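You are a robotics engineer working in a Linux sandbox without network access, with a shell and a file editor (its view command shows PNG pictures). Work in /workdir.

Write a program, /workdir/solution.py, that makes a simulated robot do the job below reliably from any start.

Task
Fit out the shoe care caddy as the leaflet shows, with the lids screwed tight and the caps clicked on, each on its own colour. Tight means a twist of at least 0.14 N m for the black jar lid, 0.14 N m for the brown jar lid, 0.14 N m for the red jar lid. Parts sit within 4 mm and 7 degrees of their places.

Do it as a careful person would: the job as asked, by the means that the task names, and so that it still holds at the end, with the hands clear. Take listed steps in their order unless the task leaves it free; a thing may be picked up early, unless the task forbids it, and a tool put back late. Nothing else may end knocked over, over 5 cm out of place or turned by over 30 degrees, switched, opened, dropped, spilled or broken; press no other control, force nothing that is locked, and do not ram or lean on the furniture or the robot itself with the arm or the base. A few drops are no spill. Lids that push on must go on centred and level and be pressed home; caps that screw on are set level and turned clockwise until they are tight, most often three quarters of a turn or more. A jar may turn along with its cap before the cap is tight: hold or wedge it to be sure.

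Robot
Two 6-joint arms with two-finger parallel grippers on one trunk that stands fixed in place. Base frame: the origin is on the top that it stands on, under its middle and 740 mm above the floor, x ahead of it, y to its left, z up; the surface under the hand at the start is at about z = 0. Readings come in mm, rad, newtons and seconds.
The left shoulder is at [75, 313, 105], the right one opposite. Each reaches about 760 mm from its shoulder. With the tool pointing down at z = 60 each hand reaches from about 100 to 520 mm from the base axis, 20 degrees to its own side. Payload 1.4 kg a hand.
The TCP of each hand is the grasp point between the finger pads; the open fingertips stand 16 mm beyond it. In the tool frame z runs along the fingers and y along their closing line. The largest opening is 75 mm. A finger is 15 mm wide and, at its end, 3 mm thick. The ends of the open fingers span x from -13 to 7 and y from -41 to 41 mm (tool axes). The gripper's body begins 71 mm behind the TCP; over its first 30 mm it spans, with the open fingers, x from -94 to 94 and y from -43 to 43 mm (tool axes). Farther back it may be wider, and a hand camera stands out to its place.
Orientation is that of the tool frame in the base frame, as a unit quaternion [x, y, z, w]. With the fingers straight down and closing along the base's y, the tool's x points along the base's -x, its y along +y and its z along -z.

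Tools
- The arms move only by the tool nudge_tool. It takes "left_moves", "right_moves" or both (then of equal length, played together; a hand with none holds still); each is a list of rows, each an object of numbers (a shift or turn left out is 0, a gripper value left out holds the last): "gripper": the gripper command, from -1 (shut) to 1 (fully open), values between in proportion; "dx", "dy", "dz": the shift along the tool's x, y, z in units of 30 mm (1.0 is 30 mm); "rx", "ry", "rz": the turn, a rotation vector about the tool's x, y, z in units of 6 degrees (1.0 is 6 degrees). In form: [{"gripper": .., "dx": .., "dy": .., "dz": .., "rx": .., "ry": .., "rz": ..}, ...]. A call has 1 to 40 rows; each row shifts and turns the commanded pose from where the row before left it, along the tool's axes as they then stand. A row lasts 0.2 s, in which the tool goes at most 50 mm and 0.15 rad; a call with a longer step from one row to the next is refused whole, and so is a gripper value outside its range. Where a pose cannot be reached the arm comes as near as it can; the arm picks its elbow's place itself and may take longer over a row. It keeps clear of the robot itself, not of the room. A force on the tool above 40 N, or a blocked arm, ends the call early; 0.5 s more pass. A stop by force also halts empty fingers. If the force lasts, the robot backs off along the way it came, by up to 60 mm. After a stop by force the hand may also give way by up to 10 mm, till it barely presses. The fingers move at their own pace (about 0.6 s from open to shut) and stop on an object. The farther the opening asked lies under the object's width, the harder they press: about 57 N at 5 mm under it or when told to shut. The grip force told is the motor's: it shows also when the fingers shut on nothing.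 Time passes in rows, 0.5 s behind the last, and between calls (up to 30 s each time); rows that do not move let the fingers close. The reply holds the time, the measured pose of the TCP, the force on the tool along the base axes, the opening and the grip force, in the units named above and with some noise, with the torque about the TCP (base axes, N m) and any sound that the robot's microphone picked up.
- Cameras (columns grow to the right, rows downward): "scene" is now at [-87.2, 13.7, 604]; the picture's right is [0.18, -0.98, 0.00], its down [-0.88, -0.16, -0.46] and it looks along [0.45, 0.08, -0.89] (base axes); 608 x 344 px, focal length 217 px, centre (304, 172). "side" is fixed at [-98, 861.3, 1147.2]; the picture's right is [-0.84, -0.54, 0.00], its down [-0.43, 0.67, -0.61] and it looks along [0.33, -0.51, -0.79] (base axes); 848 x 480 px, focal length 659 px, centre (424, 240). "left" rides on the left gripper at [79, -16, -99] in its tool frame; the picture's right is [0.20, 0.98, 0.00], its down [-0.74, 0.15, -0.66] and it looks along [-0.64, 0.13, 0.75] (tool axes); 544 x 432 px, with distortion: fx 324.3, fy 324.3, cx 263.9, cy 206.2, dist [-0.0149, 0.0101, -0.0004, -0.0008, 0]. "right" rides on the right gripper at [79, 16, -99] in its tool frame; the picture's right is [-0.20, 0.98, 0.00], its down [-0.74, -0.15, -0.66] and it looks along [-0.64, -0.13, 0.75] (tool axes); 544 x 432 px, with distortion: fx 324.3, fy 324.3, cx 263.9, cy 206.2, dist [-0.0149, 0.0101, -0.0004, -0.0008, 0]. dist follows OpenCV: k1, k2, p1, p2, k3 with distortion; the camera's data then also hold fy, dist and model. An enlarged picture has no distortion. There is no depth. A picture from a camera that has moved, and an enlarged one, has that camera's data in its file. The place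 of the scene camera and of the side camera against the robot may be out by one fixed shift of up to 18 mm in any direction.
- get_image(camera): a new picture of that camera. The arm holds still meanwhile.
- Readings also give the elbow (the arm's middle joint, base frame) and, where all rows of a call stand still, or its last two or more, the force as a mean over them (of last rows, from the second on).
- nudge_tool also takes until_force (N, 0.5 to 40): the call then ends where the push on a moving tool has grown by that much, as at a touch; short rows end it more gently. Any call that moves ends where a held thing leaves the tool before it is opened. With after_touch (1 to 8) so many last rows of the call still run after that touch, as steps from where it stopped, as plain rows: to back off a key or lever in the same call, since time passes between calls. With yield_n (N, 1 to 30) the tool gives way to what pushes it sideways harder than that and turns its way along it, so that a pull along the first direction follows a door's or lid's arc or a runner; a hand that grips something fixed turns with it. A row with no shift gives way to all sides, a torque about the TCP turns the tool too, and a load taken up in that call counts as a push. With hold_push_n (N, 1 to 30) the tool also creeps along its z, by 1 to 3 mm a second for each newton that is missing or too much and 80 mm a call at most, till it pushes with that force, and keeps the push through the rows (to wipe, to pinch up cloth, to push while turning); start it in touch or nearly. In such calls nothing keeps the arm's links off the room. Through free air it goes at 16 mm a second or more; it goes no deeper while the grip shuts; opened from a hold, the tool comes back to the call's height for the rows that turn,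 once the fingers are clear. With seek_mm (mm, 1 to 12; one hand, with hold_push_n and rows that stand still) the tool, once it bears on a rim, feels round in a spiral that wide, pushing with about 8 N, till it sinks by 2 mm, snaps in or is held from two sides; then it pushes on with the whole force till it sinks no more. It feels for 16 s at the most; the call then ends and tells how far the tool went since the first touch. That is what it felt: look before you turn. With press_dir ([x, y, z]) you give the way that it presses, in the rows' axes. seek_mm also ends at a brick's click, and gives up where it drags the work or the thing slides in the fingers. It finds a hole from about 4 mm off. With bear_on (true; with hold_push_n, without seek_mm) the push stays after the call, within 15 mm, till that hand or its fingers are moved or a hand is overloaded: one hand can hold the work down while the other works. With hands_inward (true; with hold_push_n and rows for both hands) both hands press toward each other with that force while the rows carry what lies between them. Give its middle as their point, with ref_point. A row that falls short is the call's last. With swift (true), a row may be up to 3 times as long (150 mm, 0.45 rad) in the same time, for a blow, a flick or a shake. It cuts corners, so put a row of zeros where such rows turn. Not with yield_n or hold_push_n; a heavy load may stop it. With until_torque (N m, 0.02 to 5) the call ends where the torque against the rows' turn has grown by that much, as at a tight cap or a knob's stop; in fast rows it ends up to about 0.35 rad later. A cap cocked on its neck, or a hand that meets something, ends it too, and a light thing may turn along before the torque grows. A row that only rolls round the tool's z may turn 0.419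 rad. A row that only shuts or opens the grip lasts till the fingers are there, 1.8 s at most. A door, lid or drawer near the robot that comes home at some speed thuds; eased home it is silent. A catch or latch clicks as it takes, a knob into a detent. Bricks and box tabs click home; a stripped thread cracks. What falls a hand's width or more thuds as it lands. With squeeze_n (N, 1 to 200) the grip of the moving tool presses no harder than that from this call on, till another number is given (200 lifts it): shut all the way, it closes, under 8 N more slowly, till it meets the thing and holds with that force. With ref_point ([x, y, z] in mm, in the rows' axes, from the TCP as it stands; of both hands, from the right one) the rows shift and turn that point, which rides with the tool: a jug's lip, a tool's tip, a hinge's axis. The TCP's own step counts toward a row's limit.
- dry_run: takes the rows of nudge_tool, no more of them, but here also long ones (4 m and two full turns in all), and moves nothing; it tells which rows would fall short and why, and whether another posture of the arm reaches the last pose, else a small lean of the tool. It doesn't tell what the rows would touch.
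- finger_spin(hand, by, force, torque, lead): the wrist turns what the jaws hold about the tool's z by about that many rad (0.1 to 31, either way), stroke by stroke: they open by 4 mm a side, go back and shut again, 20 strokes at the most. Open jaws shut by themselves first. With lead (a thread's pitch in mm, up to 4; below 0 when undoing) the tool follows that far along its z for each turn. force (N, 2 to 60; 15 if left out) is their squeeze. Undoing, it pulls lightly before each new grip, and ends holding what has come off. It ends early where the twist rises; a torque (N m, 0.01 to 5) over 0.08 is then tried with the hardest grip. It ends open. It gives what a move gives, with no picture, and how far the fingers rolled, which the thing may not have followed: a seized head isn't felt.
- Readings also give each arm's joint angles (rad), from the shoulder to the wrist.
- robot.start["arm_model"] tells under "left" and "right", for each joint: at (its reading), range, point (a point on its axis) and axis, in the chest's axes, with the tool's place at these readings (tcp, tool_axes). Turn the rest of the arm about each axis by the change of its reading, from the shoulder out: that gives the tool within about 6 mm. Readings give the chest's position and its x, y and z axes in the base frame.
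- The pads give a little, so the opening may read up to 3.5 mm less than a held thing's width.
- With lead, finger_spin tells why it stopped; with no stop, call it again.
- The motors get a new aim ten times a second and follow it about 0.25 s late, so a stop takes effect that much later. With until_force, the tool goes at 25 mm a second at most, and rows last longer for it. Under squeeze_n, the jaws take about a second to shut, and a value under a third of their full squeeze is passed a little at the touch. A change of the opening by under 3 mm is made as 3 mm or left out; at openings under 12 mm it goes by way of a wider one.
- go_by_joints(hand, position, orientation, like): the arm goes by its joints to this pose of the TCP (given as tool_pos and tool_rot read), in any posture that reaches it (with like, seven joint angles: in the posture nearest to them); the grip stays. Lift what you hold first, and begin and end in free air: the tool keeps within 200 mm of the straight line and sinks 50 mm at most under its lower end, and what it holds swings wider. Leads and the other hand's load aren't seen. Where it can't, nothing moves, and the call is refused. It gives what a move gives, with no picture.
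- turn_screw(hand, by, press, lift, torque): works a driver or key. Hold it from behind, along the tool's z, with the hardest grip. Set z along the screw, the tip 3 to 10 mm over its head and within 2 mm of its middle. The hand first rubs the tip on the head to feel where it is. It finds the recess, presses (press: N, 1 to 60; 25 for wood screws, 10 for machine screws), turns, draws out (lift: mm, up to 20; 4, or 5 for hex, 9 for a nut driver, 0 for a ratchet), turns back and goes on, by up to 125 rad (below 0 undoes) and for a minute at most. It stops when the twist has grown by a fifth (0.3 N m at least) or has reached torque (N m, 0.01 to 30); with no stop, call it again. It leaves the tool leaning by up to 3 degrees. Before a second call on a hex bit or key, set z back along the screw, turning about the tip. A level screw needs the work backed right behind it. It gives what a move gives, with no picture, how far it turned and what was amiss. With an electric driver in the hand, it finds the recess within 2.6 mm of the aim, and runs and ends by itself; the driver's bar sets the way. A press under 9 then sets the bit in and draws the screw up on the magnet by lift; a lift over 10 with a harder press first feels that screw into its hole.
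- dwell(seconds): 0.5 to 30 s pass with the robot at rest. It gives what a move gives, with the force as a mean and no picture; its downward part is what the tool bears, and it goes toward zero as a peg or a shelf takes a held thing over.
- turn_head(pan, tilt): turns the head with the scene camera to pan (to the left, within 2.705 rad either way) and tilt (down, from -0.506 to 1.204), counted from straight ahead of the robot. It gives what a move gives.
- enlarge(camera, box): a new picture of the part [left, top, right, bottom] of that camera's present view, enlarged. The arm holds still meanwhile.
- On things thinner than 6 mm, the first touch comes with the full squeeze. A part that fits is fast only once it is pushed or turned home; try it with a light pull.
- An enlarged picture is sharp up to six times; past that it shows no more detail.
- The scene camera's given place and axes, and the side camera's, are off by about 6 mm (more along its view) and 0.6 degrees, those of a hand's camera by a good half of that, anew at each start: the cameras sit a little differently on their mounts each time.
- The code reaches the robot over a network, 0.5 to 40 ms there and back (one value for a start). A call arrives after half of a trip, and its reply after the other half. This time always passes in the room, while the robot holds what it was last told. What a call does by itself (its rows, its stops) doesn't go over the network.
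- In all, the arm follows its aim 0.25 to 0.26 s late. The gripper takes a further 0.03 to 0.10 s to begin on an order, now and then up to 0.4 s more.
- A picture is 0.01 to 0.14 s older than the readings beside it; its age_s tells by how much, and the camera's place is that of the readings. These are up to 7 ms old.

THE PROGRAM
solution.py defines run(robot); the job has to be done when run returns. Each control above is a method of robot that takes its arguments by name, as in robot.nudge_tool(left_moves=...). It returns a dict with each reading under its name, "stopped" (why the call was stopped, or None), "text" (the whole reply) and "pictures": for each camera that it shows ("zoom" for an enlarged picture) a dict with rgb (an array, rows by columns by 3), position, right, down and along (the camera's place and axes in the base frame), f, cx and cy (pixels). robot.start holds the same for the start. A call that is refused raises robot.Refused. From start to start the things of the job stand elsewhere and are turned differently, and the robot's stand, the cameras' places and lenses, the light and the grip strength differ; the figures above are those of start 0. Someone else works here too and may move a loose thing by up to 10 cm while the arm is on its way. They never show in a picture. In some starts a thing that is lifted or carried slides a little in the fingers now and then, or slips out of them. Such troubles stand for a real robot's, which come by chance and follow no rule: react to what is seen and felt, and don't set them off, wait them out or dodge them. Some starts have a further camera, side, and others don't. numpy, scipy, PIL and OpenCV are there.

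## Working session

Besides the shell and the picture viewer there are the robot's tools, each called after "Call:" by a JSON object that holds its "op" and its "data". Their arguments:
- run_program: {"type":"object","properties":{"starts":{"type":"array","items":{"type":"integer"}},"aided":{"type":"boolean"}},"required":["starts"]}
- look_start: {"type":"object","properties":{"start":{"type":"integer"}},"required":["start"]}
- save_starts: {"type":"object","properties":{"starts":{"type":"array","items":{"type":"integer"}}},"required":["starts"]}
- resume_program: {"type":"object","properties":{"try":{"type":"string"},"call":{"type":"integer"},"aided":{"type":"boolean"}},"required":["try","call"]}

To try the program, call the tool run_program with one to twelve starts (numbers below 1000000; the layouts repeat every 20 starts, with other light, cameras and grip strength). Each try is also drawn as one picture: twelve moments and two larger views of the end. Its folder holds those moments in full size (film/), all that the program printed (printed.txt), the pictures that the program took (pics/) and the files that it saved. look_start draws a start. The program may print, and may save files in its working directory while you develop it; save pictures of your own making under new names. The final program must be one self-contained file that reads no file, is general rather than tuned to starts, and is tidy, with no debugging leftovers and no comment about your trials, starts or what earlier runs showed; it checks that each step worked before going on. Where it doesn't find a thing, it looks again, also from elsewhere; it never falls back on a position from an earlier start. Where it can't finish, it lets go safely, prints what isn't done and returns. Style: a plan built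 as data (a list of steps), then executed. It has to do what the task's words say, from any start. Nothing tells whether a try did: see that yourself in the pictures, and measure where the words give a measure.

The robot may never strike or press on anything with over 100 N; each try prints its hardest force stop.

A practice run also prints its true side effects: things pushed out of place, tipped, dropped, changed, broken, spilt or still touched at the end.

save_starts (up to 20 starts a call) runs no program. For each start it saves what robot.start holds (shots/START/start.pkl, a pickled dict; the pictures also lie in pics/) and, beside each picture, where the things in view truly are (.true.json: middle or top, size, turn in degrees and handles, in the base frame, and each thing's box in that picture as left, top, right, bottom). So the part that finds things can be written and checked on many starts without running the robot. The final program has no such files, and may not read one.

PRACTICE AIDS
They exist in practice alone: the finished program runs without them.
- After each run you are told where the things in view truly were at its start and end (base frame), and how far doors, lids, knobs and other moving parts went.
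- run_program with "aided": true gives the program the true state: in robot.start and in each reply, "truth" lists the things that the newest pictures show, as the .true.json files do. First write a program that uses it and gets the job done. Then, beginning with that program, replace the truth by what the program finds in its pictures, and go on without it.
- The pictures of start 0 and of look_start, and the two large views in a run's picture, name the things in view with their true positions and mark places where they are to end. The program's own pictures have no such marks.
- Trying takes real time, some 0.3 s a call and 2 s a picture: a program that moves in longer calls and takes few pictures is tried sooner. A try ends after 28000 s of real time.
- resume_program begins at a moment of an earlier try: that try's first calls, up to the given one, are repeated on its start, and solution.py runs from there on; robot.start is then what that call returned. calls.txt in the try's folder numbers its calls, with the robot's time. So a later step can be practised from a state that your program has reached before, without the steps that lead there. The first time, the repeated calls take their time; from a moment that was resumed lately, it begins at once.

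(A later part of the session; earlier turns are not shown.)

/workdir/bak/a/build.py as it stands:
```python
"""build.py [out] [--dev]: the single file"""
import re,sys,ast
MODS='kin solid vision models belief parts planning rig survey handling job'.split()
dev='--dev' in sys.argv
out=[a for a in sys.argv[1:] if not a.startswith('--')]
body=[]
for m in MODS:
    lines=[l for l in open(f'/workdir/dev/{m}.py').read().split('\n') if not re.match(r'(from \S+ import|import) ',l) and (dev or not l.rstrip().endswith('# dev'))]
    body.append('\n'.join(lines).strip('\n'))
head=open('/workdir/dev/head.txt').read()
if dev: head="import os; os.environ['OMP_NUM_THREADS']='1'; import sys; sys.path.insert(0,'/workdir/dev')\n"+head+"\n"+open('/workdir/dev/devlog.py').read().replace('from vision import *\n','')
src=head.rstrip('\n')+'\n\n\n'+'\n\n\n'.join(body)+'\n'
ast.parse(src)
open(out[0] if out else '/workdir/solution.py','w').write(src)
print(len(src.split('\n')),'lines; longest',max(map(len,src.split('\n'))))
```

```bash
cd /workdir/dev; cat job.py handling.py
```

```text
from handling import *
from itertools import takewhile

# --------------------------------------------------------------------- job

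ATTEMPTS, PATIENCE = 7, 900  # the most attempts at one step of the plan, and the seconds after which none is begun


class Job(Handler):
    """Works through the plan, and starts a step afresh when something has gone wrong."""

    def way_on(self, part, aside):
        """The carry for a part that is held, after a change of hands if need be; at worst it is laid down."""
        for _ in range(3):
            leg = self.onward(part, part.parent, part.local, aside)
            if not leg:
                break
            if leg.target:
                return leg
            self.hand_over(part, leg)
        leg = self.leg_to(part, part.parent, part.local, self.lying_sites(part), -1.5)
        if not leg:
            raise Trouble(f"there is no place to put the {part.name}")
        return leg

    def carry(self, part, aside=False):
        """Move a part to its seat, or to a place on the way there."""
        leg = None if isinstance(part.parent, Arm) else self.next_leg(part)
        if leg:
            self.take(part, leg)
        if not (leg and leg.target):
            leg = self.way_on(part, aside)
        self.bring(part, leg)
        if leg.base is None:
            self.set_down(leg)
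        else:
            self.insert(part, leg)
        if part.step.action == "click" and leg.base:
            self.click(part, leg)
        self.release(part, leg)

    def relax(self, arm):
        """Ease off till the hand bears on nothing."""
        for _ in range(3):
            self.glide(arm, arm.frame)
            if np.linalg.norm(arm.force) < 6:
                break
            arm.aimed = forward(arm.hand, strained(arm.hand, arm.q, arm.frame[:3, 3], arm.force))

    def withdraw(self, arm):
        """Take a hand out of where it was at work, with what it holds."""
        if np.abs(arm.q - parking(arm)).max() < 0.2:
            return
        self.relax(arm)
        if arm.load and arm.load.fast:
            cap, arm.load = arm.load, None
            cap.put(shifted(cap.seat, -SNAP * UP), cap.spread(0.5, 0.5), self.things[cap.step.base])
        if not arm.load and 3 < arm.opening < 70 and arm.squeezing:
            self.grip(arm, arm.opening + 2 * NARROW)
        try:
            self.park(arm)
        except Trouble:
            load, back = arm.load and (arm.load, arm.load.local), arm.frame @ pose([0, 0, -35])
            if not load and awkwardness(arm, arm.joints_for(back)) < np.inf:
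                self.glide(arm, back, pace=8)
            self.follow(arm, Planner(arm.load, []).ladder(arm, arm.q, arm.opening, load)[0][1:5], pace=10)
            self.park(arm)

    def review(self, part, closely):
        """See whether things are where they should be, and search for those that aren't."""
        self.wide_view()
        for name in (*NEEDED, "mat"):
            thing = self.things[name]
            if not (thing.known and self.confirm(self.head_view(apply(thing.frame, thing.shape.middle), 600), thing).good):
                log('lost', name)  # dev
                turns = [thing.frame[:3, :3] @ turn for turn in headings(range(-35, 36, 5))]
                self.find_furnishing(thing, thing.frame[:2, 3], 140, turns)
                log('found', name, thing.frame[:3, 3], truth_of(name))  # dev
        free = not (part.fast or isinstance(part.parent, Arm))
        for other in dict.fromkeys([other for other in self.loose() if other.known] + [part] * free):
            if not (other.known and self.confirm(self.head_view(other.frame[:3, 3], 800), other).good):
                log('missing', other.name, truth_of(other.step.colour or other.name.split()[-1]))  # dev
                self.track_down(other, apply(other.frame, other.shape.middle))
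                log('found', other.name, other.known, apply(other.frame, other.shape.middle), other.frame[2, :3])  # dev
            elif closely and other is part and part.parent is None:
                if not self.locate(part, apply(part.frame, part.shape.middle)):
                    self.track_down(part, apply(part.frame, part.shape.middle))

    def install(self, part):
        """Do one step of the plan."""
        base, deadline = self.things[part.step.base], self.clock + PATIENCE
        for attempt in takewhile(lambda _: self.clock < deadline, range(ATTEMPTS)):
            try:
                self.at_work = None
                if attempt or not part.known:
                    for arm in self.arms:
                        self.withdraw(arm)
                    self.review(part, closely=attempt > 1)
                if not part.known:
                    raise Trouble(f"the {part.name} is not to be seen")
                if isinstance(part.parent, Arm) and attempt % 2 == 0:
                    self.carry(part, aside=True)
                for _ in range(4):
                    if part.parent is not base:
                        self.carry(part)
                if part.parent is not base:
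                    raise Trouble(f"the {part.name} doesn't get to its seat")
                if part.step.action == "screw":
                    self.screw(part)
                part.done = True
                checkpoint(self, 'done ' + part.name)  # dev
                return
            except (Trouble, self.robot.Refused) as trouble:
                print(f"{part.name}: {trouble}")
                part.shunned += [self.at_work] if self.at_work else []
                log('TROUBLE', part.name, trouble); checkpoint(self, 'trouble')  # dev
        raise Trouble(f"the {part.name} could not be fitted")

    def let_go(self, arm):
        """Put down what the hand holds: properly or, failing that, as it is on a free part of the table."""
        try:
            self.carry(arm.load, aside=True)
        except (Trouble, self.robot.Refused):
            if arm.load:
                part = arm.load
                ways = [spot[:3, 3] - FOOT[arm.hand] for spot in self.spots(part)] or [np.array([300, 0, 0])]
                x, y, _ = min(ways, key=lambda way: abs(np.linalg.norm(way) - 350))
                self.go_alone(arm, poised(arm, np.arctan2(y, x), np.hypot(x, y), 200))
                self.glide(arm, shifted(arm.frame, -part.balls(part.frame)[:, 2].min() * UP), 5, until_force=8)
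                arm.load = None
                self.grip(arm, arm.opening + 2 * WIDE)
                part.ride(None, part.spread(1, 1))

    def finish(self):
        """Leave the hands empty and clear of the work."""
        for arm in self.arms:
            try:
                if arm.load and not arm.load.fast:
                    self.let_go(arm)
                self.withdraw(arm)
            except (Trouble, self.robot.Refused) as trouble:
                print(trouble)


def run(robot):
    robot = Counted(robot)  # dev
    job = Job(robot)
    try:
        job.survey()
        checkpoint(job, 'survey')  # dev
        for step in PLAN:
            job.install(job.things[step.name])
    except (Trouble, robot.Refused) as trouble:
        print(trouble)
        log('GAVE UP', trouble)  # dev
    job.finish()
    undone = [part.name for part in job.parts() if not part.done]
    print("Not done: " + ", ".join(undone) if undone else "The caddy is fitted out.")
from survey import *

# ---------------------------------------------------------------- handling

SNAP = 1.6  # how far a cap goes down as it clicks
TIGHT = 0.14  # N m
THREAD, RUN = deg(450), 3.7  # how far a lid turns on its thread, and how far it goes down


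class Handler(Survey):
    """Takes parts and brings them to where they go, under the eyes of the cameras."""

    # ---- planning

    def spots(self, part):
        """Free places on the table where a part can be stood for a new grasp, the handiest first."""
        places = np.array([(x, y, 20.0) for x in range(150, 500, 25) for y in range(-400, 250, 25)])
        room = np.full(len(places), 70.0)
        for shape, frame in [*self.bodies(part, self.things["mat"], *self.arms), (STAND, np.eye(4))]:
            for z in (4, 20, 45):
                room = np.minimum(room, shape.distance(apply(inv(frame), places * [1, 1, 0] + z * UP)))
        reach = np.array([np.linalg.norm((places - foot)[:, :2], axis=1) for foot in FOOT.values()])
        costs = np.abs(reach - 340).max(0) - 3 * room
        found, (level, margin) = [], self.terrain(places)
        for k in np.argsort(costs):
            if room[k] > part.kind.width / 2 + (30 if level[k] else 18) and margin[k] > part.kind.width / 2 + 3:
                rest = pose([*places[k, :2], level[k]])
                found += [rest] if all(gap(rest, other)[0] > 70 for other in found) else []
        return found[:7]

    def seat_site(self, part):
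        base = self.things[part.step.base]
        return Site(base, base.frame @ part.seat, part.kind.depth + 14, NARROW, 30 if part.kind is CAP else 15)

    def standing_sites(self, part):
        if part.step.racked:
            rack = self.things["rack"]
            return [Site(rack, rack.frame @ pose([*part.step.racked, MAT_TOP]), part.kind.depth + 14, WIDE)]
        return [Site(None, rest, 15, WIDE) for rest in self.spots(part)]

    def lying_sites(self, part):
        """Places on the table for a part to lie, those first from where it can be stood up."""
        bodies, planner = self.bodies(part, *self.arms), self.planner(part)
        rests = [part.resting(spot[:2, 3], turn, spot[2, 3]) for spot in self.spots(part)[:3] for turn in LYING[::3]]
        sites = [Site(None, rest, 15, WIDE) for rest in rests if np.ptp(self.terrain(apply(rest, part.skin))[0]) == 0
                 and clearances(part.balls(shifted(rest, 12 * UP)), bodies).min() > 10]
        goals, poor = self.standing_sites(part)[:2], []
        for site in sites:
            if any(planner.leg(self.arms, site, goal, 25) for goal in goals):
                yield site
            else:
                poor.append(site)
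        yield from poor

    def planner(self, part, room=2.0, fallen=False):
        return Planner(part, self.bodies(part, *self.arms), room, fallen)

    def next_leg(self, part):
        """The carry to make now: to the part's seat, or to a place from where that is easier."""
        goal, standing = self.seat_site(part), self.standing_sites(part)
        for room in (2.0, -1.0):
            planner = self.planner(part, room)
            start = Site(part.parent, part.frame, planner.rise(), WIDE)
            legs = planner.journey(self.arms, start, goal, [])
            if not legs or legs[0].cost > 16 and not part.parent:
                legs = planner.journey(self.arms, start, goal, standing, legs[0].cost - 10 if legs else np.inf) or legs
            if legs:
                leg = legs[0]
                leg.seat = leg.target.tool @ inv(leg.source.tool) @ part.frame
                leg.seat = leg.seat if leg.base is None else inv(leg.base.frame) @ leg.seat
                log('leg', part.name, leg.arm.hand, 'to', leg.base and leg.base.name, 'costs', [round(l.cost, 1) for l in legs], 'hold', inv(leg.hold)[:3, 3], inv(leg.hold)[:3, 2])  # dev
                return leg
        return self.rescue(part)

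    def rescue(self, part):
        """A grasp for a part that lies awkwardly: any from which there is a way on, best without laying it down."""
        for room, margin in ((0.0, WIDE), (-1.0, NARROW), (-3.0, 2.5)):
            planner = self.planner(part, room, fallen=True)
            legs = planner.pickups(self.arms, Site(part.parent, part.frame, planner.rise(), margin))
            log('rescue', part.name, room, [(l.arm.hand, round(l.cost, 1), apply(inv(l.hold), PAD).round(), inv(l.hold)[:3, 2]) for l in legs[:3]], len(legs))  # dev
            if legs:
                return next((leg for leg in legs[:6] + legs[6:30:4]
                             if leg.cost < legs[0].cost + 8 and self.onward(part, leg.arm, leg.hold)), legs[0])
        raise Trouble(f"the {part.name} can't be reached")

    def leg_to(self, part, arm, hold, sites, room):
        """The carry in this hold to the first of the sites where that can end, or None."""
        planner = self.planner(part, room)
        for site in sites:
            stance = planner.stance(arm, hold, site)
            if stance:
                seat = stance.rest if site.base is None else inv(site.base.frame) @ stance.rest
                return Leg(arm, hold, None, stance, stance.cost, site.base, seat)
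        return None

    def onward(self, part, arm, hold, aside=False):
        """The next leg for a part in this hold: to its seat (not with aside), to where it can stand,
        or into the other hand; or None."""
        sites = [self.seat_site(part)] * (not aside) + self.standing_sites(part)
        for room in (2.0, -1.0) * part.pinch(hold).usual:
            leg = self.leg_to(part, arm, hold, sites, room)
            if leg:
                return leg
        taker, = (other for other in self.arms if other is not arm)
        planner, choices = self.planner(part), []
        for cost, other in holds(part, False):
            stances = ((10 * (site is not sites[0]), planner.stance(taker, other, site)) for site in sites[:4])
            choices.append((cost + next((toll + stance.cost for toll, stance in stances if stance), 40), other))
        return planner.meeting(arm, hold, taker, choices)

    # ---- taking and bringing

    def reach(self, part, leg):
        """Put the open fingers round a part."""
        arm, source, held = leg.arm, leg.source, isinstance(part.parent, Arm)
        grasp, back = inv(source.rest if held else part.frame) @ source.tool, inv(source.tool) @ source.back
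        self.at_work = arm, source.tool
        ground = part.parent or self.ground_near(part.frame[:2, 3])
        things = [ground, part] if held or not ground.parent else [ground.parent, ground, part]
        near = [other for other in self.loose() if other.known and 0 < gap(other.frame, part.frame)[0] < 130]
        (self.travel if held else self.go_alone)(arm, arm.joints_for(source.back), min(source.opening, 75))
        for thing, fit in zip(things + near, self.look(arm, *things, *near)):
            unseen = fit.count > 80 and fit.share < 0.3
            if not fit.good and (thing is part and not isinstance(ground, (Part, Arm)) or thing in (part, *near) and unseen):
                raise Trouble(f"the {thing.name} is not where it was")
        if gap(arm.frame, part.frame @ grasp @ back)[0] > 2.5:
            self.glide(arm, part.frame @ grasp @ back)
        self.glide(arm, part.frame @ grasp, pace=8)
        fit = self.look(arm, *things)[-1]
        if fit.count > 30 and fit.share < 0.3:
            raise Trouble(f"the {part.name} is not between the fingers")
        grasp = grasp @ pose([0, 0, 2.5 * part.pinch(leg.hold).shallow])
        if gap(arm.frame, part.frame @ grasp)[0] > 1.5:
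            self.glide(arm, part.frame @ grasp)

    def shut(self, arm, part):
        self.grip(arm, 0, squeeze_n=200)
        if not part.fills(arm):
            raise Trouble(f"the fingers missed the {part.name}")

    def take(self, part, leg):
        arm, source = leg.arm, leg.source
        self.reach(part, leg)
        self.shut(arm, part)
        self.clasp(arm, part)
        self.glide(arm, shifted(arm.frame, source.lifted[:3, 3] - source.tool[:3, 3]), pace=6)
        self.look(arm, part)

    def clasp(self, arm, part):
        """The fingers have shut on a part, which centres it between them."""
        local = inv(arm.frame) @ part.frame
        pinch = local @ part.pinch(local).frame
        axis, across = (pinch[:3, 2], [1, 0, 1]) if part.kind.round else (pinch[:3, 1], [0, 1, 0])
        turn = pose(PAD) @ pose(rotation=expm(np.cross(axis, unit(axis * across)))) @ pose(-PAD)
        local = shifted(turn @ local, [0, -(turn @ pinch)[1, 3], 0])
        pads = adjoint(inv(local) @ pose(PAD))
        part.put(local, pads @ spread_of([1, 0.3, 1], [0.8, 1.5, 0.8]) @ pads.T + spread_of(0.01, 0.001), arm)
        arm.load, part.guesses = part, [(0.0, np.eye(4))]

    def hand_over(self, part, leg):
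        """Pass a part to the other hand in the air."""
        giver, span, away = part.parent, part.pinch(part.local).width, stand_off(part, part.local)
        tool = leg.source.rest @ inv(part.local)
        log('meeting', part.name, 'cost %.1f' % leg.cost, tool[:3, 3], tool[:3, 2], 'taker', leg.source.tool[:3, 2], apply(inv(leg.hold), PAD), inv(leg.hold)[:3, 2])  # dev
        self.at_work = giver, tool
        self.go_alone(giver, giver.joints_for(tool))
        self.look(giver, part)
        self.confirm(self.head_view(apply(part.frame, part.shape.middle), 600), part)
        self.reach(part, leg)
        self.shut(leg.arm, part)
        giver.load = None
        self.clasp(leg.arm, part)
        self.grip(giver, span + 2 * WIDE)
        self.glide(giver, giver.frame @ away)
        self.park(giver)
        self.look(leg.arm, part)

    def seat_of(self, leg):
        return leg.seat if leg.base is None else leg.base.frame @ leg.seat

    def over(self, leg, height, turn=0.0):
        """The tool's pose that holds the part this far over its seat, and turned so far clockwise."""
        hold = leg.arm.load.local if leg.arm.load else leg.hold
        return shifted(self.seat_of(leg), height * UP) @ pose([leg.shift, 0, 0], rot("z", -turn)) @ inv(hold)

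    def height(self, leg):
        return leg.arm.load.frame[2, 3] - self.seat_of(leg)[2, 3]

    def astray(self, leg):
        """Whether the part has been pushed well off the line into its seat."""
        offset = leg.arm.load.frame - self.over(leg, 0) @ leg.arm.load.local
        return np.linalg.norm(offset[:2, 3]) > 7

    def approach(self, leg):
        """Joint angles that lead down to just over the seat."""
        arm, part = leg.arm, leg.arm.load
        q = inverse(arm.hand, self.aim(arm, self.over(leg, part.kind.depth + 10)))
        return Planner(part, self.bodies(arm, part)).ladder(arm, q, arm.opening, (part, part.local))[0][3::-1]

    def check_hold(self, part, leg, views):
        """See how the part sits in the fingers, and that the hand still has room to set it down so."""
        self.swung(part, views)
        if part.local[:3, 2] @ leg.hold[:3, 2] < np.cos(deg(6)):
            tool, opening = self.over(leg, 0), part.pinch(part.local).width + 2 * NARROW
            if (awkwardness(leg.arm, leg.arm.joints_for(tool)) == np.inf
                    or self.planner(part, -1.0).crowding(leg.arm, tool, opening) == np.inf):
                raise Trouble(f"the {part.name} has swung in the fingers")

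    def bring(self, part, leg):
        """Carry the part to its seat, and have a look from well above."""
        self.at_work = leg.arm, leg.target.tool
        self.travel(leg.arm, self.approach(leg)[0])
        part.loosen(self.doubt(part) / 30)
        view, things = self.hand_view(leg.arm), self.surroundings(leg)
        ground, held, *_ = self.examine(view, things)
        if leg.base and ground.count > 100 and not ground.good:
            raise Trouble(f"the {things[0].name} is not where it was")
        if held.share < 0.6:
            self.check_hold(part, leg, [view, self.head_view(part.frame[:3, 3], 900)])
        self.follow(leg.arm, self.approach(leg)[-3:], pace=15)

    def surroundings(self, leg):
        if isinstance(leg.base, Part):
            return [self.things["caddy"], leg.arm.load, leg.base]
        return [leg.base or self.ground_near(leg.seat[:2, 3]), leg.arm.load]

    def line_up(self, part, leg):
        """Set the part right over its seat, as the hand's camera and the head see it."""
        things = self.surroundings(leg)
        for _ in range(3):
            views = [self.hand_view(leg.arm), self.head_view(part.frame[:3, 3], 1000 if part.kind.round else 800)]
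            fits = [self.examine(views[0], things), [self.confirm(views[1], thing) for thing in things]]
            if not any(ground.good for ground, *_ in fits):
                raise Trouble(f"the {things[0].name} is not where it was")
            self.check_hold(part, leg, views if min(seen[1].share for seen in fits) < 0.7 else [])
            log('rel', twist_of(self.seat_of(leg), part.frame) * [1, 1, 1, 57, 57, 57], 'sd', np.sqrt(np.diag(self.belief.relative(leg.base or self.head, part)[2]))[:3])  # dev
            far = self.astray(leg)
            self.glide(leg.arm, self.over(leg, part.kind.depth + (8 if far else 3)), pace=4)
            if not far:
                break

    def lower(self, leg, height, pace=2.5, **options):
        self.glide(leg.arm, self.over(leg, height), pace, touch=True, **options)
        log('lower', round(height, 1), twist_of(self.seat_of(leg), leg.arm.load.frame) * [1, 1, 1, 57, 57, 57])  # dev
        return self.height(leg)

    def caught(self, part):
        """The end of a held plate that bears on something: 1 or -1 along its x, 0 for neither."""
        moment = part.parent.moment @ part.frame[:3, 1]
        return -np.sign(moment) if part.kind in (DIVIDER, PANEL) and abs(moment) > 0.19 else 0

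    def sink(self, part, leg):
        """Lower the part bit by bit; False if it comes to bear before it is home."""
        top = min(self.height(leg), part.kind.depth) - 6
        return not any(self.lower(leg, height) > max(height + 5, 2.5) or self.astray(leg) or height > 30 and self.caught(part)
                       for height in np.linspace(top, -3, int(top / 10) + 2))

    def feel(self, part, leg):
        """Feel round for the opening from its rim; True if the part has dropped in."""
        arm, before = leg.arm, self.height(leg)
        self.nudge(arm, [arm.aimed] * 2, hold_push_n=8, seek_mm=6, press_dir=(-arm.frame[2, :3]).tolist())
        if self.height(leg) > before - 3:
            return False
        local = inv(leg.base.frame) @ part.frame
        self.belief.absorb(leg.base, part, pose([*leg.seat[:2, 3], local[2, 3]], local[:3, :3]),
                           np.diag([2.0, 2.0, 0, 0, 0, 0]), with_prior=False)
        return True

    def insert(self, part, leg):
        for attempt in range(5):
            self.line_up(part, leg)
            home = self.sink(part, leg)
            if not home and self.caught(part):
                leg.shift -= 1.4 * self.caught(part)
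            elif not home and not self.astray(leg) and (part.kind.round or attempt):
                home = self.feel(part, leg) and self.sink(part, leg)
            if home:
                self.lower(leg, 0)
                return
            self.glide(leg.arm, self.over(leg, part.kind.depth + 8), pace=4)
            part.loosen(self.doubt(part) / 30)
        raise Trouble(f"the {part.name} doesn't go in")

    def set_down(self, leg):
        """Lower the part till it stands on the table."""
        self.lower(leg, 4, pace=6)
        for height in (0, -3, -6):
            self.lower(leg, height)
            if leg.arm.force[2] > 3:
                break
        self.lower(leg, self.height(leg) + 0.5)

    def bear(self, leg, *strain, pace=20):
        """Go over to another turn, push and correction of the push."""
        def place(share):
            turn, force, correction = (a + share * (b - a) for a, b in zip(leg.strain, strain))
            tool = self.over(leg, 0, turn)
            q, push = inverse(arm.hand, self.aim(arm, tool)), bearing(tool, force) + correction
            return forward(arm.hand, strained(arm.hand, q, self.seat_of(leg)[:3, 3], push))

        arm = leg.arm
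        try:
            stopped = self.nudge(arm, eased(place, pace), touch=True)["stopped"]
        except Short as short:
            leg.strain = tuple(a + short.share * (b - a) for a, b in zip(leg.strain, strain))
            raise
        leg.strain = strain
        if stopped:
            raise Trouble(f"the {arm.hand} hand was stopped as it pushed: {stopped}")

    def press(self, leg, force):
        """Bear on the seat till the readings show about this force."""
        turn, _, correction = leg.strain
        way = bearing(self.over(leg, 0, turn), 1.0)
        self.bear(leg, turn, min(force, 24), correction)
        for _ in range(5):
            missing = force * way - leg.arm.force
            if np.linalg.norm(missing) < 3:
                break
            step = 0.8 * missing * min(1, 10 / np.linalg.norm(missing))
            self.bear(leg, turn, force, leg.strain[2] + step - (force - leg.strain[1]) * way)

    def click(self, cap, leg):
        """Push a cap on, harder and harder, till it is heard to snap."""
        for force in range(14, 48, 5):
            if cap.fast or np.linalg.norm(leg.arm.force) > 32:
                break
            self.bear(leg, 0.0, force, 0.0)
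        self.bear(leg, 0.0, 0.0, 0.0)
        if not cap.fast:
            raise Trouble(f"the {cap.name} doesn't click")
        leg.seat[2, 3] -= SNAP

    def release(self, part, leg):
        arm, arm.load = leg.arm, None
        self.grip(arm, max(part.pinch(part.local).width + 2 * NARROW, 13))
        part.put(leg.seat, part.spread([0.5, 0.5, 0.3], 0.5), leg.base)
        self.things["caddy"].loosen(spread_of([2, 2, 0], [0, 0, 1]))
        self.glide(arm, arm.frame @ inv(leg.target.tool) @ leg.target.back, pace=8)
        self.verify(part, arm, leg.seat)

    def verify(self, part, arm, seat):
        """See from the hand and from the head that a part sits where it was put."""
        ground, fits = self.ground_near(part.frame[:2, 3]), []
        for view in (self.hand_view(arm), self.head_view(part.frame[:3, 3], 900)):
            self.confirm(view, ground)
            sure = part.fast or any(fit.good and fit.share > 0.7 for fit in fits)
            fits.append((self.sight if sure else self.confirm)(view, part))
        shift, turn = gap(seat, part.local)
        log('seated', part.name, twist_of(seat, part.local) * [1, 1, 1, 57, 57, 57], [(round(f.share, 2), f.count) for f in fits], truth_of(part.step.colour or part.name.split()[-1]))  # dev
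        unseen = max(fit.share for fit in fits) < 0.33 and sum(fit.count for fit in fits) > 60
        if unseen or part.parent and (shift > 4 or turn > deg(7)):
            if not part.fast:
                part.ride(None, part.spread(1, 1))
            raise Trouble(f"the {part.name} is not as it was put")

    # ---- screwing

    def turning_leg(self, lid, room=2.0):
        """The grasp to turn a lid by."""
        planner, legs = self.planner(lid, room), []
        site = replace(self.seat_site(lid), rise=5, push=45)
        site.rest = shifted(site.rest, -RUN * min(lid.turned / THREAD, 1) * UP)
        for tilt in range(-20, 51, 5):
            hold = inv(pose([0, 0, 10.5 if room > 1 else 12.5], tool_axes(0, deg(tilt))) @ pose(-PAD))
            for arm in self.arms:
                stance = planner.turning_stance(arm, hold, site)
                if stance:
                    legs.append(Leg(arm, hold, stance, stance, stance.cost + ((tilt - 15) / 22) ** 2, lid.parent,
                                    inv(lid.parent.frame) @ stance.rest))
        if not legs and room > -1:
            return self.turning_leg(lid, room - 1.5)
        if not legs:
            raise Trouble(f"there is no room to turn the {lid.name}")
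        return min(legs, key=lambda leg: leg.cost)

    def stroke(self, lid, leg, force):
        """Grip the lid, turn it under a push, let go and turn back; gives the twist reached."""
        arm = leg.arm
        self.shut(arm, lid)
        self.press(leg, force)
        try:
            self.bear(leg, leg.target.sweep, *leg.strain[1:], pace=25)
        except Short:
            leg.target.sweep = leg.strain[0] - deg(6)
        turn = leg.strain[0]
        twist = arm.moment[2] + np.cross(arm.frame[:3, 3] - self.seat_of(leg)[:3, 3], arm.force)[2] / 1000
        lid.turned, lid.fast = lid.turned + turn, True
        self.bear(leg, turn, 0.0, 0.0)
        self.grip(arm, LID.width + 2 * NARROW)
        self.bear(leg, 0.0, 0.0, 0.0, pace=40)
        return twist

    def screw(self, lid):
        """Run the lid down under a light push.  Then tighten it under a hard one, which keeps the jar from turning."""
        leg, caddy, proofs = self.turning_leg(lid), self.things["caddy"], 0
        log('turning', leg.arm.hand, 'cost %.1f' % leg.cost, 'sweep %.0f' % np.degrees(leg.target.sweep), inv(leg.hold)[:3, 2])  # dev
        self.reach(lid, leg)
        limit = max(lid.turned, THREAD) + THREAD
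        while proofs < 2 or lid.turned < THREAD + deg(70):
            if lid.turned > limit or leg.target.sweep < deg(15):
                raise Trouble(f"the {lid.name} doesn't get tight")
            beyond = lid.turned + leg.target.sweep - THREAD
            twist = self.stroke(lid, leg, np.interp(beyond, deg([-130, -50, 100, 250]), [10, 28, 30, 33]))
            proofs += lid.turned > THREAD and twist > 1.1 * TIGHT
            leg.seat[2, 3] = lid.seat[2, 3] - RUN * min(lid.turned / THREAD, 1)
            lid.put(leg.seat.copy(), lid.spread([0.5, 0.5, 0.8], 0.5), leg.base)
            caddy.loosen(spread_of([1, 1, 0], [0, 0, 0.3]))
            fit = self.look(leg.arm, caddy, lid)[0]
            if fit.count > 100 and not fit.good:
                raise Trouble("the caddy has moved")
            log('stroke %.0f' % np.degrees(lid.turned), 'twist %.2f' % twist, 'F', leg.strain, lid.local[:3, 3], truth_of(lid.step.colour))  # dev
        self.glide(leg.arm, leg.arm.frame @ inv(leg.target.tool) @ leg.target.back, pace=8)
        lid.put(shifted(leg.seat, RUN / 2 * UP), lid.spread([0.4, 0.4, 2.5], 1), leg.base)
        self.verify(lid, leg.arm, leg.seat)
```

```bash
cd /workdir/dev; cat parts.py; cat build.py; cat head.txt; cat rs; cat freeze
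```

```text
from belief import *

# ------------------------------------------------------------------- parts

PAD = np.array([-2.0, 0.0, 8.0])  # the middle of the finger pads, in the tool's frame
LYING = [turn @ rot("x", np.pi / 2) for turn in headings(range(0, 360, 15))]


@dataclass(frozen=True)
class Kind:
    build: object  # makes the shape
    width: float  # between the fingers
    spots: tuple  # (x, z) where the pads may take it, the best first
    depth: float  # how far it goes into or onto its seat
    spares: tuple = ()  # (x, z, width) where they may take it when it has fallen
    edges: tuple = ()  # (x, z, width, slant) where they may take a plate from edge to edge

    @property
    def round(self):
        return not self.edges


DIVIDER = Kind(divider_shape, 6.0, ((28, 29), (45, 29), (-15, 29), (-45, 29)), 42.0,
               edges=((25, 21, 42, 0), (-25, 21, 42, 0), (65, 21, 42, 0), (-65, 21, 42, 0)))
PANEL = Kind(panel_shape, 6.0, ((0, 104), (62, 84), (-62, 84), (85, 58), (-85, 58)), 42.0,
             spares=((0, 20, 6), (120, 21, 6), (-120, 21, 6)),
             edges=((0, 106, 20, 0), (25, 106, 20, 0), (-25, 106, 20, 0), (125, 21, 42, 0), (-125, 21, 42, 0)))
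HORN = Kind(horn_shape, 4.0, ((0, 90),), 28.3, spares=((0, 15, 4), (0, 45, 4)), edges=((0, 30, 22, 90), (0, 12, 22, 90)))
JAR = Kind(jar_shape, 50.0, ((0, 27),), 9.6, spares=((0, 12, 50),))
LID = Kind(lid_shape, 52.0, ((0, 10.5), (0, 12.5), (0, 15)), 8.0, spares=((0, 4.5, 52), (0, 1, 52)))
BOTTLE = Kind(bottle_shape, 30.0, ((0, 60), (0, 45)), 17.6, spares=((0, 25, 30), (0, 10, 30)))
CAP = Kind(cap_shape, 29.8, ((0, 14), (0, 17)), 18.0, spares=((0, 9, 29.8), (0, 4, 29.8)))
DAUBER = Kind(dauber_shape, 25.0, ((0, 96),), 29.6, spares=((0, 55, 15.3), (0, 35, 15.3), (0, 12, 15.3), (0, 104, 25)))


@dataclass
class Pinch:
    """A place on a part where the fingers can take it."""
    frame: np.ndarray  # at the middle of the pads, with y along their closing line
    width: float
    usual: bool  # fit for putting the part in its place
    shallow: bool = False  # only the fingertips get hold


def pinches(kind):
    return ([Pinch(pose([x, 0, z]), kind.width, True) for x, z in kind.spots]
            + [Pinch(pose([x, 0, z]), width, False) for x, z, width in kind.spares]
            + [Pinch(pose([x, 8.5 - kind.width / 2, z], rot("y", deg(slant + flip)) @ rot("x", -np.pi / 2)), width, False, True)
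               for x, z, width, slant in kind.edges for flip in (0, 180)])


@dataclass(frozen=True)
class Step:
    """One line of the leaflet: a part, what it goes on, and where on that."""
    name: str
    kind: Kind
    colour: str
    base: str
    seat: tuple  # x, y, z and turn (degrees) in the base's frame
    action: str = "insert"
    racked: tuple = None  # x and y of its holder on the rack


PLAN = [
    Step("first divider", DIVIDER, None, "caddy", (-47.5, 0, FLOOR, 90), racked=(0, -55)),
    Step("second divider", DIVIDER, None, "caddy", (47.5, 0, FLOOR, 90), racked=(0, -110)),
    Step("handle panel", PANEL, None, "caddy", (0, 0, FLOOR, 0), racked=(0, 0)),
    Step("black jar", JAR, "black", "caddy", (-95, -45, FLOOR, 0)),
    Step("brown jar", JAR, "brown", "caddy", (0, -45, FLOOR, 0)),
    Step("red jar", JAR, "red", "caddy", (95, -45, FLOOR, 0)),
    Step("black lid", LID, "black", "black jar", (0, 0, 38, 0), "screw"),
    Step("brown lid", LID, "brown", "brown jar", (0, 0, 38, 0), "screw"),
    Step("red lid", LID, "red", "red jar", (0, 0, 38, 0), "screw"),
    Step("white bottle", BOTTLE, "white", "caddy", (-76, 49, FLOOR, 0)),
    Step("blue bottle", BOTTLE, "blue", "caddy", (114, 49, FLOOR, 0)),
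    Step("white cap", CAP, "white", "white bottle", (0, 0, 76, 0), "click"),
    Step("blue cap", CAP, "blue", "blue bottle", (0, 0, 76, 0), "click"),
    Step("black dauber", DAUBER, "black", "caddy", (-117, 49, FLOOR, 0), racked=(-35, -177)),
    Step("brown dauber", DAUBER, "brown", "caddy", (-22, 49, FLOOR, 0), racked=(35, -177)),
    Step("red dauber", DAUBER, "red", "caddy", (73, 49, FLOOR, 0), racked=(-105, -177)),
    Step("shoe horn", HORN, None, "caddy", (20, 49, FLOOR, 0), racked=(100, -177)),
]


class Part(Thing):
    finest = 2.2

    def __init__(self, belief, step):
        kind = step.kind
        super().__init__(belief, step.name, kind.build(PAINT[step.colour]) if step.colour else kind.build())
        self.step, self.kind, self.pinches = step, kind, pinches(kind)
        self.guesses = [(0.0, np.eye(4))]  # poses from its own that a view left open, with their scores
        self.shunned = []  # the arms and tool poses with which something went wrong
        self.turned = 0.0  # how far it has been screwed on
        self.fast = False  # clicked on or on its thread, so that it must not be pulled
        self.seat = pose(step.seat[:3], rot("z", deg(step.seat[3])))
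        sides = np.vstack([self.shape.edges(np.array(eye))[0] for eye in ((FAR, 0, 0), (0, FAR, 0))])
        self.skin = sides[np.unique((sides // 7).astype(int), axis=0, return_index=True)[1]]

    def spread(self, shift, turn):
        """As spread_of; a round part's turn about its own axis is of no interest."""
        return spread_of(shift, np.broadcast_to(turn, 3) * [1, 1, 0.01 if self.kind.round else 1])

    def pinch(self, hold):
        """The pinch that a pose in the hand comes nearest to."""
        point, line = apply(inv(hold), PAD), hold[1, :3] * (not self.kind.round)
        return min(self.pinches, key=lambda p: np.linalg.norm(p.frame[:3, 3] - point) - 200 * abs(p.frame[:3, 1] @ line))

    def fills(self, arm):
        """Whether a hand's shut fingers stand so far apart that they can be holding the part."""
        width = self.pinch(inv(arm.frame) @ self.frame).width
        return 0.85 * width - 1.5 < arm.opening < width + 3

    def tilt_between(self, a, b):
        """The angle between two of its poses, but for a round part's turn about its own axis."""
        return np.arccos(np.clip(a[:3, 2] @ b[:3, 2], -1, 1)) if self.kind.round else gap(a, b)[1]

    def differs(self, a, b):
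        return gap(a, b)[0] > 10 or self.tilt_between(a, b) > deg(6)

    def resting(self, xy, axes, level):
        """The pose with these axes whose middle is over xy and that touches the level."""
        lowest = (np.vstack(self.shape.corners) @ axes[2]).min()
        return pose([*(xy - (axes @ self.shape.middle)[:2]), level - lowest], axes)

    def attitudes(self):
        """The ways it can stand or lie on a flat top, and how likely each is."""
        if not self.kind.round:
            return [(LYING, 1.0), (headings(range(0, 180, 15)), 0.9)]
        return [([np.eye(3)], 1.0), (LYING, 0.65 if self.kind is LID else 0.95), ([rot("x", np.pi)], 0.7)]

    def balls(self, frame):
        """Its skin in this pose, as balls of no size."""
        return np.c_[apply(frame, self.skin), np.zeros(len(self.skin))]
"""build.py [out] [--dev]: the single file"""
import re,sys,ast
MODS='kin solid vision hunt models belief parts planning rig survey handling job'.split()
dev='--dev' in sys.argv
out=[a for a in sys.argv[1:] if not a.startswith('--')]
body=[]
for m in MODS:
    lines=[l for l in open(f'/workdir/dev/{m}.py').read().split('\n') if not re.match(r'(from \S+ import|import) ',l) and (dev or not l.rstrip().endswith('# dev'))]
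    body.append('\n'.join(lines).strip('\n'))
head=open('/workdir/dev/head.txt').read()
if dev: head="import os; os.environ['OMP_NUM_THREADS']='1'; import sys; sys.path.insert(0,'/workdir/dev')\n"+head+"\n"+open('/workdir/dev/devlog.py').read().replace('from vision import *\n','')
src=head.rstrip('\n')+'\n\n\n'+'\n\n\n'.join(body)+'\n'
ast.parse(src)
open(out[0] if out else '/workdir/solution.py','w').write(src)
print(len(src.split('\n')),'lines; longest',max(map(len,src.split('\n'))))
"""Fits out the shoe care caddy.

Every thing has a solid model whose edges are fitted to the pictures.  One filter
corrects the things' poses, the cameras' places and the arms' readings together.
PLAN lists the leaflet's steps; Job works through them and checks each one.
"""
import re
from copy import copy
from dataclasses import dataclass, replace
from functools import lru_cache
from itertools import product, takewhile

import cv2
import numpy as np
from scipy.cluster.vq import kmeans2
from scipy.linalg import block_diag
from scipy.ndimage import distance_transform_edt
from scipy.spatial import ConvexHull
from scipy.spatial.transform import Rotation
#!/bin/bash
# rs run ck [last part]: freeze and write a stub that goes on from a checkpoint
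/workdir/dev/freeze
cat > /workdir/solution.py <<F
import os; os.environ['OMP_NUM_THREADS']='1'
import sys; sys.path.insert(0,'/workdir/frozen')
from job import *
import drop
def run(robot):
    s=refresh(restore(robot,'$1',$2)); s.__class__=Job
    s.clock=robot.start['clock']
    for a in s.arms: a.read(robot.start); a.aimed=a.reading
    try:
        for step in PLAN:
            part=s.things[step.name]
            if not part.done: s.install(part)
            if step.name=='${3:-}': break
    except Trouble as t: print(t)
    s.finish()
F
#!/bin/bash
rm -rf /workdir/frozen; mkdir /workdir/frozen; cd /workdir/dev
cp kin.py solid.py vision.py hunt.py models.py belief.py parts.py planning.py rig.py survey.py handling.py job.py devlog.py drop.py /workdir/frozen/
sed 's#/workdir/dev#/workdir/frozen#' stub.txt > /workdir/solution.py
```

```bash
cd /workdir; ls runs | tail -8; grep -n -E "white cap|TROUBLE|cap end" runs/045_start44/log.txt | cut -c1-220 | head -90
```

```text
m1_
m2_
m3_
m4_
m5_
m7_
m8_
m9_
22:TROUBLE blue bottle the blue bottle slipped out of the fingers
34:   fit v193 white cap: share 0.69 n 65 blur 0.2 d [0.09 0.07 0.01] [-0. -0.  0.] chi 0.5
35:   fit v193 white cap: share 0.68 n 66 blur 5.2 d [0.27 0.27 0.01] [-0.01 -0.    0.  ] chi 0.1
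139:leg white cap right to white bottle costs [np.float64(5.2)] hold [-5.73  0.   22.93] [ 0.5   0.   -0.87]
144:   fit v212 white cap: share 0.44 n 48 blur 0.7 d [-0.23  0.3  -0.32] [-0.06  0.05  0.09] chi 1.6
145:   fit v212 white cap: share 0.47 n 49 blur 10.0 d [-1.33  0.07 -0.02] [-0.01  0.   -0.  ] chi 0.2
147:   cap end blue cap facing 0.53 low -0.07 middle -0.04
148:TROUBLE white cap the white cap is not where it was
161:   fit v217 white cap: share 0.69 n 65 blur 0.2 d [0.05 0.04 0.01] [-0. -0. -0.] chi 0.4
162:   fit v217 white cap: share 0.68 n 65 blur 5.2 d [0.22 0.28 0.01] [-0.01 -0.    0.  ] chi 0.1
165:leg white cap left to white bottle costs [np.float64(6.4)] hold [-6.67  0.   21.84] [ 0.64  0.   -0.77]
170:   fit v219 white cap: share 0.17 n 41 blur 0.7 d [ 0.26  0.22 -0.15] [ 0.   -0.01  0.05] chi 0.7
171:   fit v219 white cap: share 0.26 n 27 blur 9.8 d [7.84 3.77 0.09] [-0.   -0.01 -0.  ] chi 1.5
173:TROUBLE white cap the white cap is not where it was
186:   fit v224 white cap: share 0.69 n 65 blur 0.1 d [0.03 0.02 0.01] [-0. -0. -0.] chi 0.3
187:   fit v224 white cap: share 0.66 n 67 blur 5.2 d [0.15 0.24 0.01] [-0. -0.  0.] chi 0.1
196:   hunt white cap [(np.float64(1.83), array([ 586., -108.,  137.]), array([0.08, 0.35, 0.93])), (np.float64(1.62), array([ 484., -103.,   16.]), array([-0.86, -0.51, -0.05])), (np.float64(1.61), array([ 485., -103., 
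197:   weigh white cap 0.03 [ 585.36 -106.33  135.85] [0.08 0.35 0.93] [(0.11, 72), (0.0, 0), (0.0, 57)]
198:   weigh white cap 0.65 [ 483.54 -102.93   16.1 ] [-0.86 -0.51 -0.  ] [(0.76, 76), (1.0, 51), (0.91, 68)]
199:   weigh white cap 0.65 [ 483.36 -103.05   16.19] [-0.84 -0.54 -0.01] [(0.74, 74), (0.98, 52), (0.94, 68)]
200:   weigh white cap 0.65 [ 483.41 -102.88   16.14] [-0.84 -0.54 -0.01] [(0.77, 74), (0.98, 52), (0.91, 68)]
201:   weigh white cap 0.66 [ 483.43 -102.99   16.13] [-0.91 -0.41 -0.01] [(0.76, 72), (1.0, 53), (0.94, 66)]
202:   weigh white cap 0.01 [ 584.16 -104.09   14.4 ] [0.01 0.01 1.  ] [(0.0, 49), (0.02, 59), (0.04, 56)]
203:   located white cap flat False 0.66
206:leg white cap right to white bottle costs [np.float64(10.3)] hold [ 4.84  0.   20.67] [-0.77  0.   -0.64]
210:   fit v229 white cap: share 0.98 n 45 blur 3.3 d [ 0.18 -0.37  1.65] [ 0.76 -0.15  0.  ] chi 1.0
212:   cap end white cap facing 0.93 low 0.26 middle 0.35
213:TROUBLE white cap the white cap is the other way round
225:   fit v234 white cap: share 0.94 n 67 blur 1.7 d [-1.5   1.12  2.08] [-0.26 -0.   -0.  ] chi 1.7
234:   hunt white cap [(np.float64(1.57), array([ 485., -103.,   16.]), array([-0.87, -0.49, -0.12])), (np.float64(1.56), array([ 484., -104.,   16.]), array([-0.98, -0.18, -0.03])), (np.float64(1.56), array([ 485., -103
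235:   weigh white cap 0.66 [ 483.07 -102.97   15.69] [-0.87 -0.49 -0.04] [(0.87, 71), (0.98, 52), (0.91, 66)]
236:   weigh white cap 0.66 [ 483.2  -102.96   15.68] [-0.98 -0.18 -0.02] [(0.82, 77), (1.0, 51), (0.91, 68)]
237:   weigh white cap 0.66 [ 482.99 -102.98   15.71] [-0.94 -0.35 -0.05] [(0.85, 71), (0.98, 53), (0.92, 66)]
238:   weigh white cap 0.67 [ 483.12 -102.96   15.7 ] [-0.89 -0.46 -0.04] [(0.86, 71), (0.98, 58), (0.91, 66)]
239:   located white cap flat False 0.67
242:leg white cap left to white bottle costs [np.float64(11.2)] hold [ 4.84  0.   20.67] [-0.77  0.   -0.64]
248:   fit v239 white cap: share 1.00 n 34 blur 3.0 d [-0.13  0.06  0.95] [0.78 0.02 0.  ] chi 0.8
250:   cap end white cap facing 0.93 low 0.25 middle 0.29
251:TROUBLE white cap the white cap is the other way round
264:   fit v244 white cap: share 0.93 n 67 blur 1.7 d [-1.36  1.66  2.22] [-0.09  0.15 -0.  ] chi 1.9
273:   hunt white cap [(np.float64(1.62), array([ 485., -103.,   16.]), array([-0.87, -0.47, -0.16])), (np.float64(1.6), array([ 484., -103.,   16.]), array([-0.9 , -0.4 , -0.17]))]
274:   weigh white cap 0.64 [ 483.14 -103.21   15.56] [-0.87 -0.49 -0.03] [(0.8, 75), (0.98, 54), (0.9, 69)]
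275:   weigh white cap 0.65 [ 483.06 -103.21   15.54] [-0.91 -0.41 -0.03] [(0.81, 73), (0.96, 52), (0.93, 69)]
276:   located white cap flat False 0.65
279:leg white cap right to white bottle costs [np.float64(14.1)] hold [ 6.83  0.   18.62] [-0.94  0.   -0.34]
283:   fit v249 white cap: share 0.91 n 64 blur 2.8 d [-0.69  0.07  1.01] [-0.38 -0.84 -0.01] chi 1.0
285:   cap end white cap facing 0.74 low 0.23 middle 0.54
286:TROUBLE white cap the white cap is the other way round
298:   fit v254 white cap: share 0.93 n 67 blur 1.6 d [-1.28  1.62  1.9 ] [-0.49  0.22 -0.  ] chi 1.8
307:   hunt white cap [(np.float64(1.82), array([ 585., -109.,  138.]), array([-0.6 ,  0.76,  0.26])), (np.float64(1.81), array([ 588., -108.,  135.]), array([ 0.26, -0.51,  0.82])), (np.float64(1.81), array([ 591., -108
308:   weigh white cap 0.08 [ 581.21 -109.    133.26] [-0.59  0.71  0.37] [(0.33, 70), (0.0, 0), (0.02, 67)]
309:   weigh white cap 0.05 [ 587.18 -107.02  133.52] [ 0.26 -0.51  0.82] [(0.2, 63), (0.0, 0), (0.0, 62)]
310:   weigh white cap 0.03 [ 589.64 -108.61  131.75] [0.02 0.47 0.88] [(0.14, 63), (0.0, 0), (0.0, 65)]
311:   weigh white cap 0.06 [ 579.9  -108.85  138.65] [0.05 0.54 0.84] [(0.22, 69), (0.0, 0), (0.02, 55)]
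312:   weigh white cap 0.64 [ 482.7  -103.39   15.76] [-0.87 -0.49 -0.03] [(0.84, 75), (1.0, 52), (0.87, 67)]
313:   weigh white cap 0.0 [ 584.03 -108.99   13.75] [-0.  1. -0.] [(0.0, 47), (0.0, 72), (0.0, 61)]
314:   located white cap flat False 0.64
317:leg white cap left to white bottle costs [np.float64(15.0)] hold [ 4.84  0.   20.67] [-0.77  0.   -0.64]
323:   fit v259 white cap: share 0.97 n 33 blur 2.9 d [ 0.57 -0.52  0.38] [0.5  0.04 0.01] chi 0.7
325:   cap end white cap facing 0.94 low 0.26 middle 0.28
326:TROUBLE white cap the white cap is the other way round
339:   fit v264 white cap: share 0.98 n 66 blur 1.6 d [-1.42  1.72  2.13] [-0.08  0.01 -0.  ] chi 2.0
348:   hunt white cap [(np.float64(1.82), array([ 586., -107.,  136.]), array([-0.82, -0.38, -0.43])), (np.float64(1.62), array([ 484., -104.,   16.]), array([-0.88, -0.46, -0.16])), (np.float64(1.6), array([ 484., -103.
349:   weigh white cap 0.06 [ 584.25 -107.74  133.96] [-0.82 -0.37 -0.43] [(0.3, 61), (0.0, 0), (0.0, 72)]
350:   weigh white cap 0.65 [ 482.76 -103.26   15.59] [-0.88 -0.47 -0.05] [(0.85, 71), (0.98, 58), (0.86, 66)]
351:   weigh white cap 0.64 [ 482.62 -103.29   15.66] [-0.89 -0.44 -0.06] [(0.83, 70), (0.96, 55), (0.88, 65)]
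352:   located white cap flat False 0.65
355:leg white cap right to white bottle costs [np.float64(16.9)] hold [ 4.84  0.   23.67] [-0.77  0.   -0.64]
359:   fit v269 white cap: share 1.00 n 38 blur 2.7 d [0.49 0.08 0.39] [ 1.36 -1.3   0.01] chi 1.3
361:   cap end white cap facing 0.94 low 0.27 middle 0.31
362:TROUBLE white cap the white cap is the other way round
```

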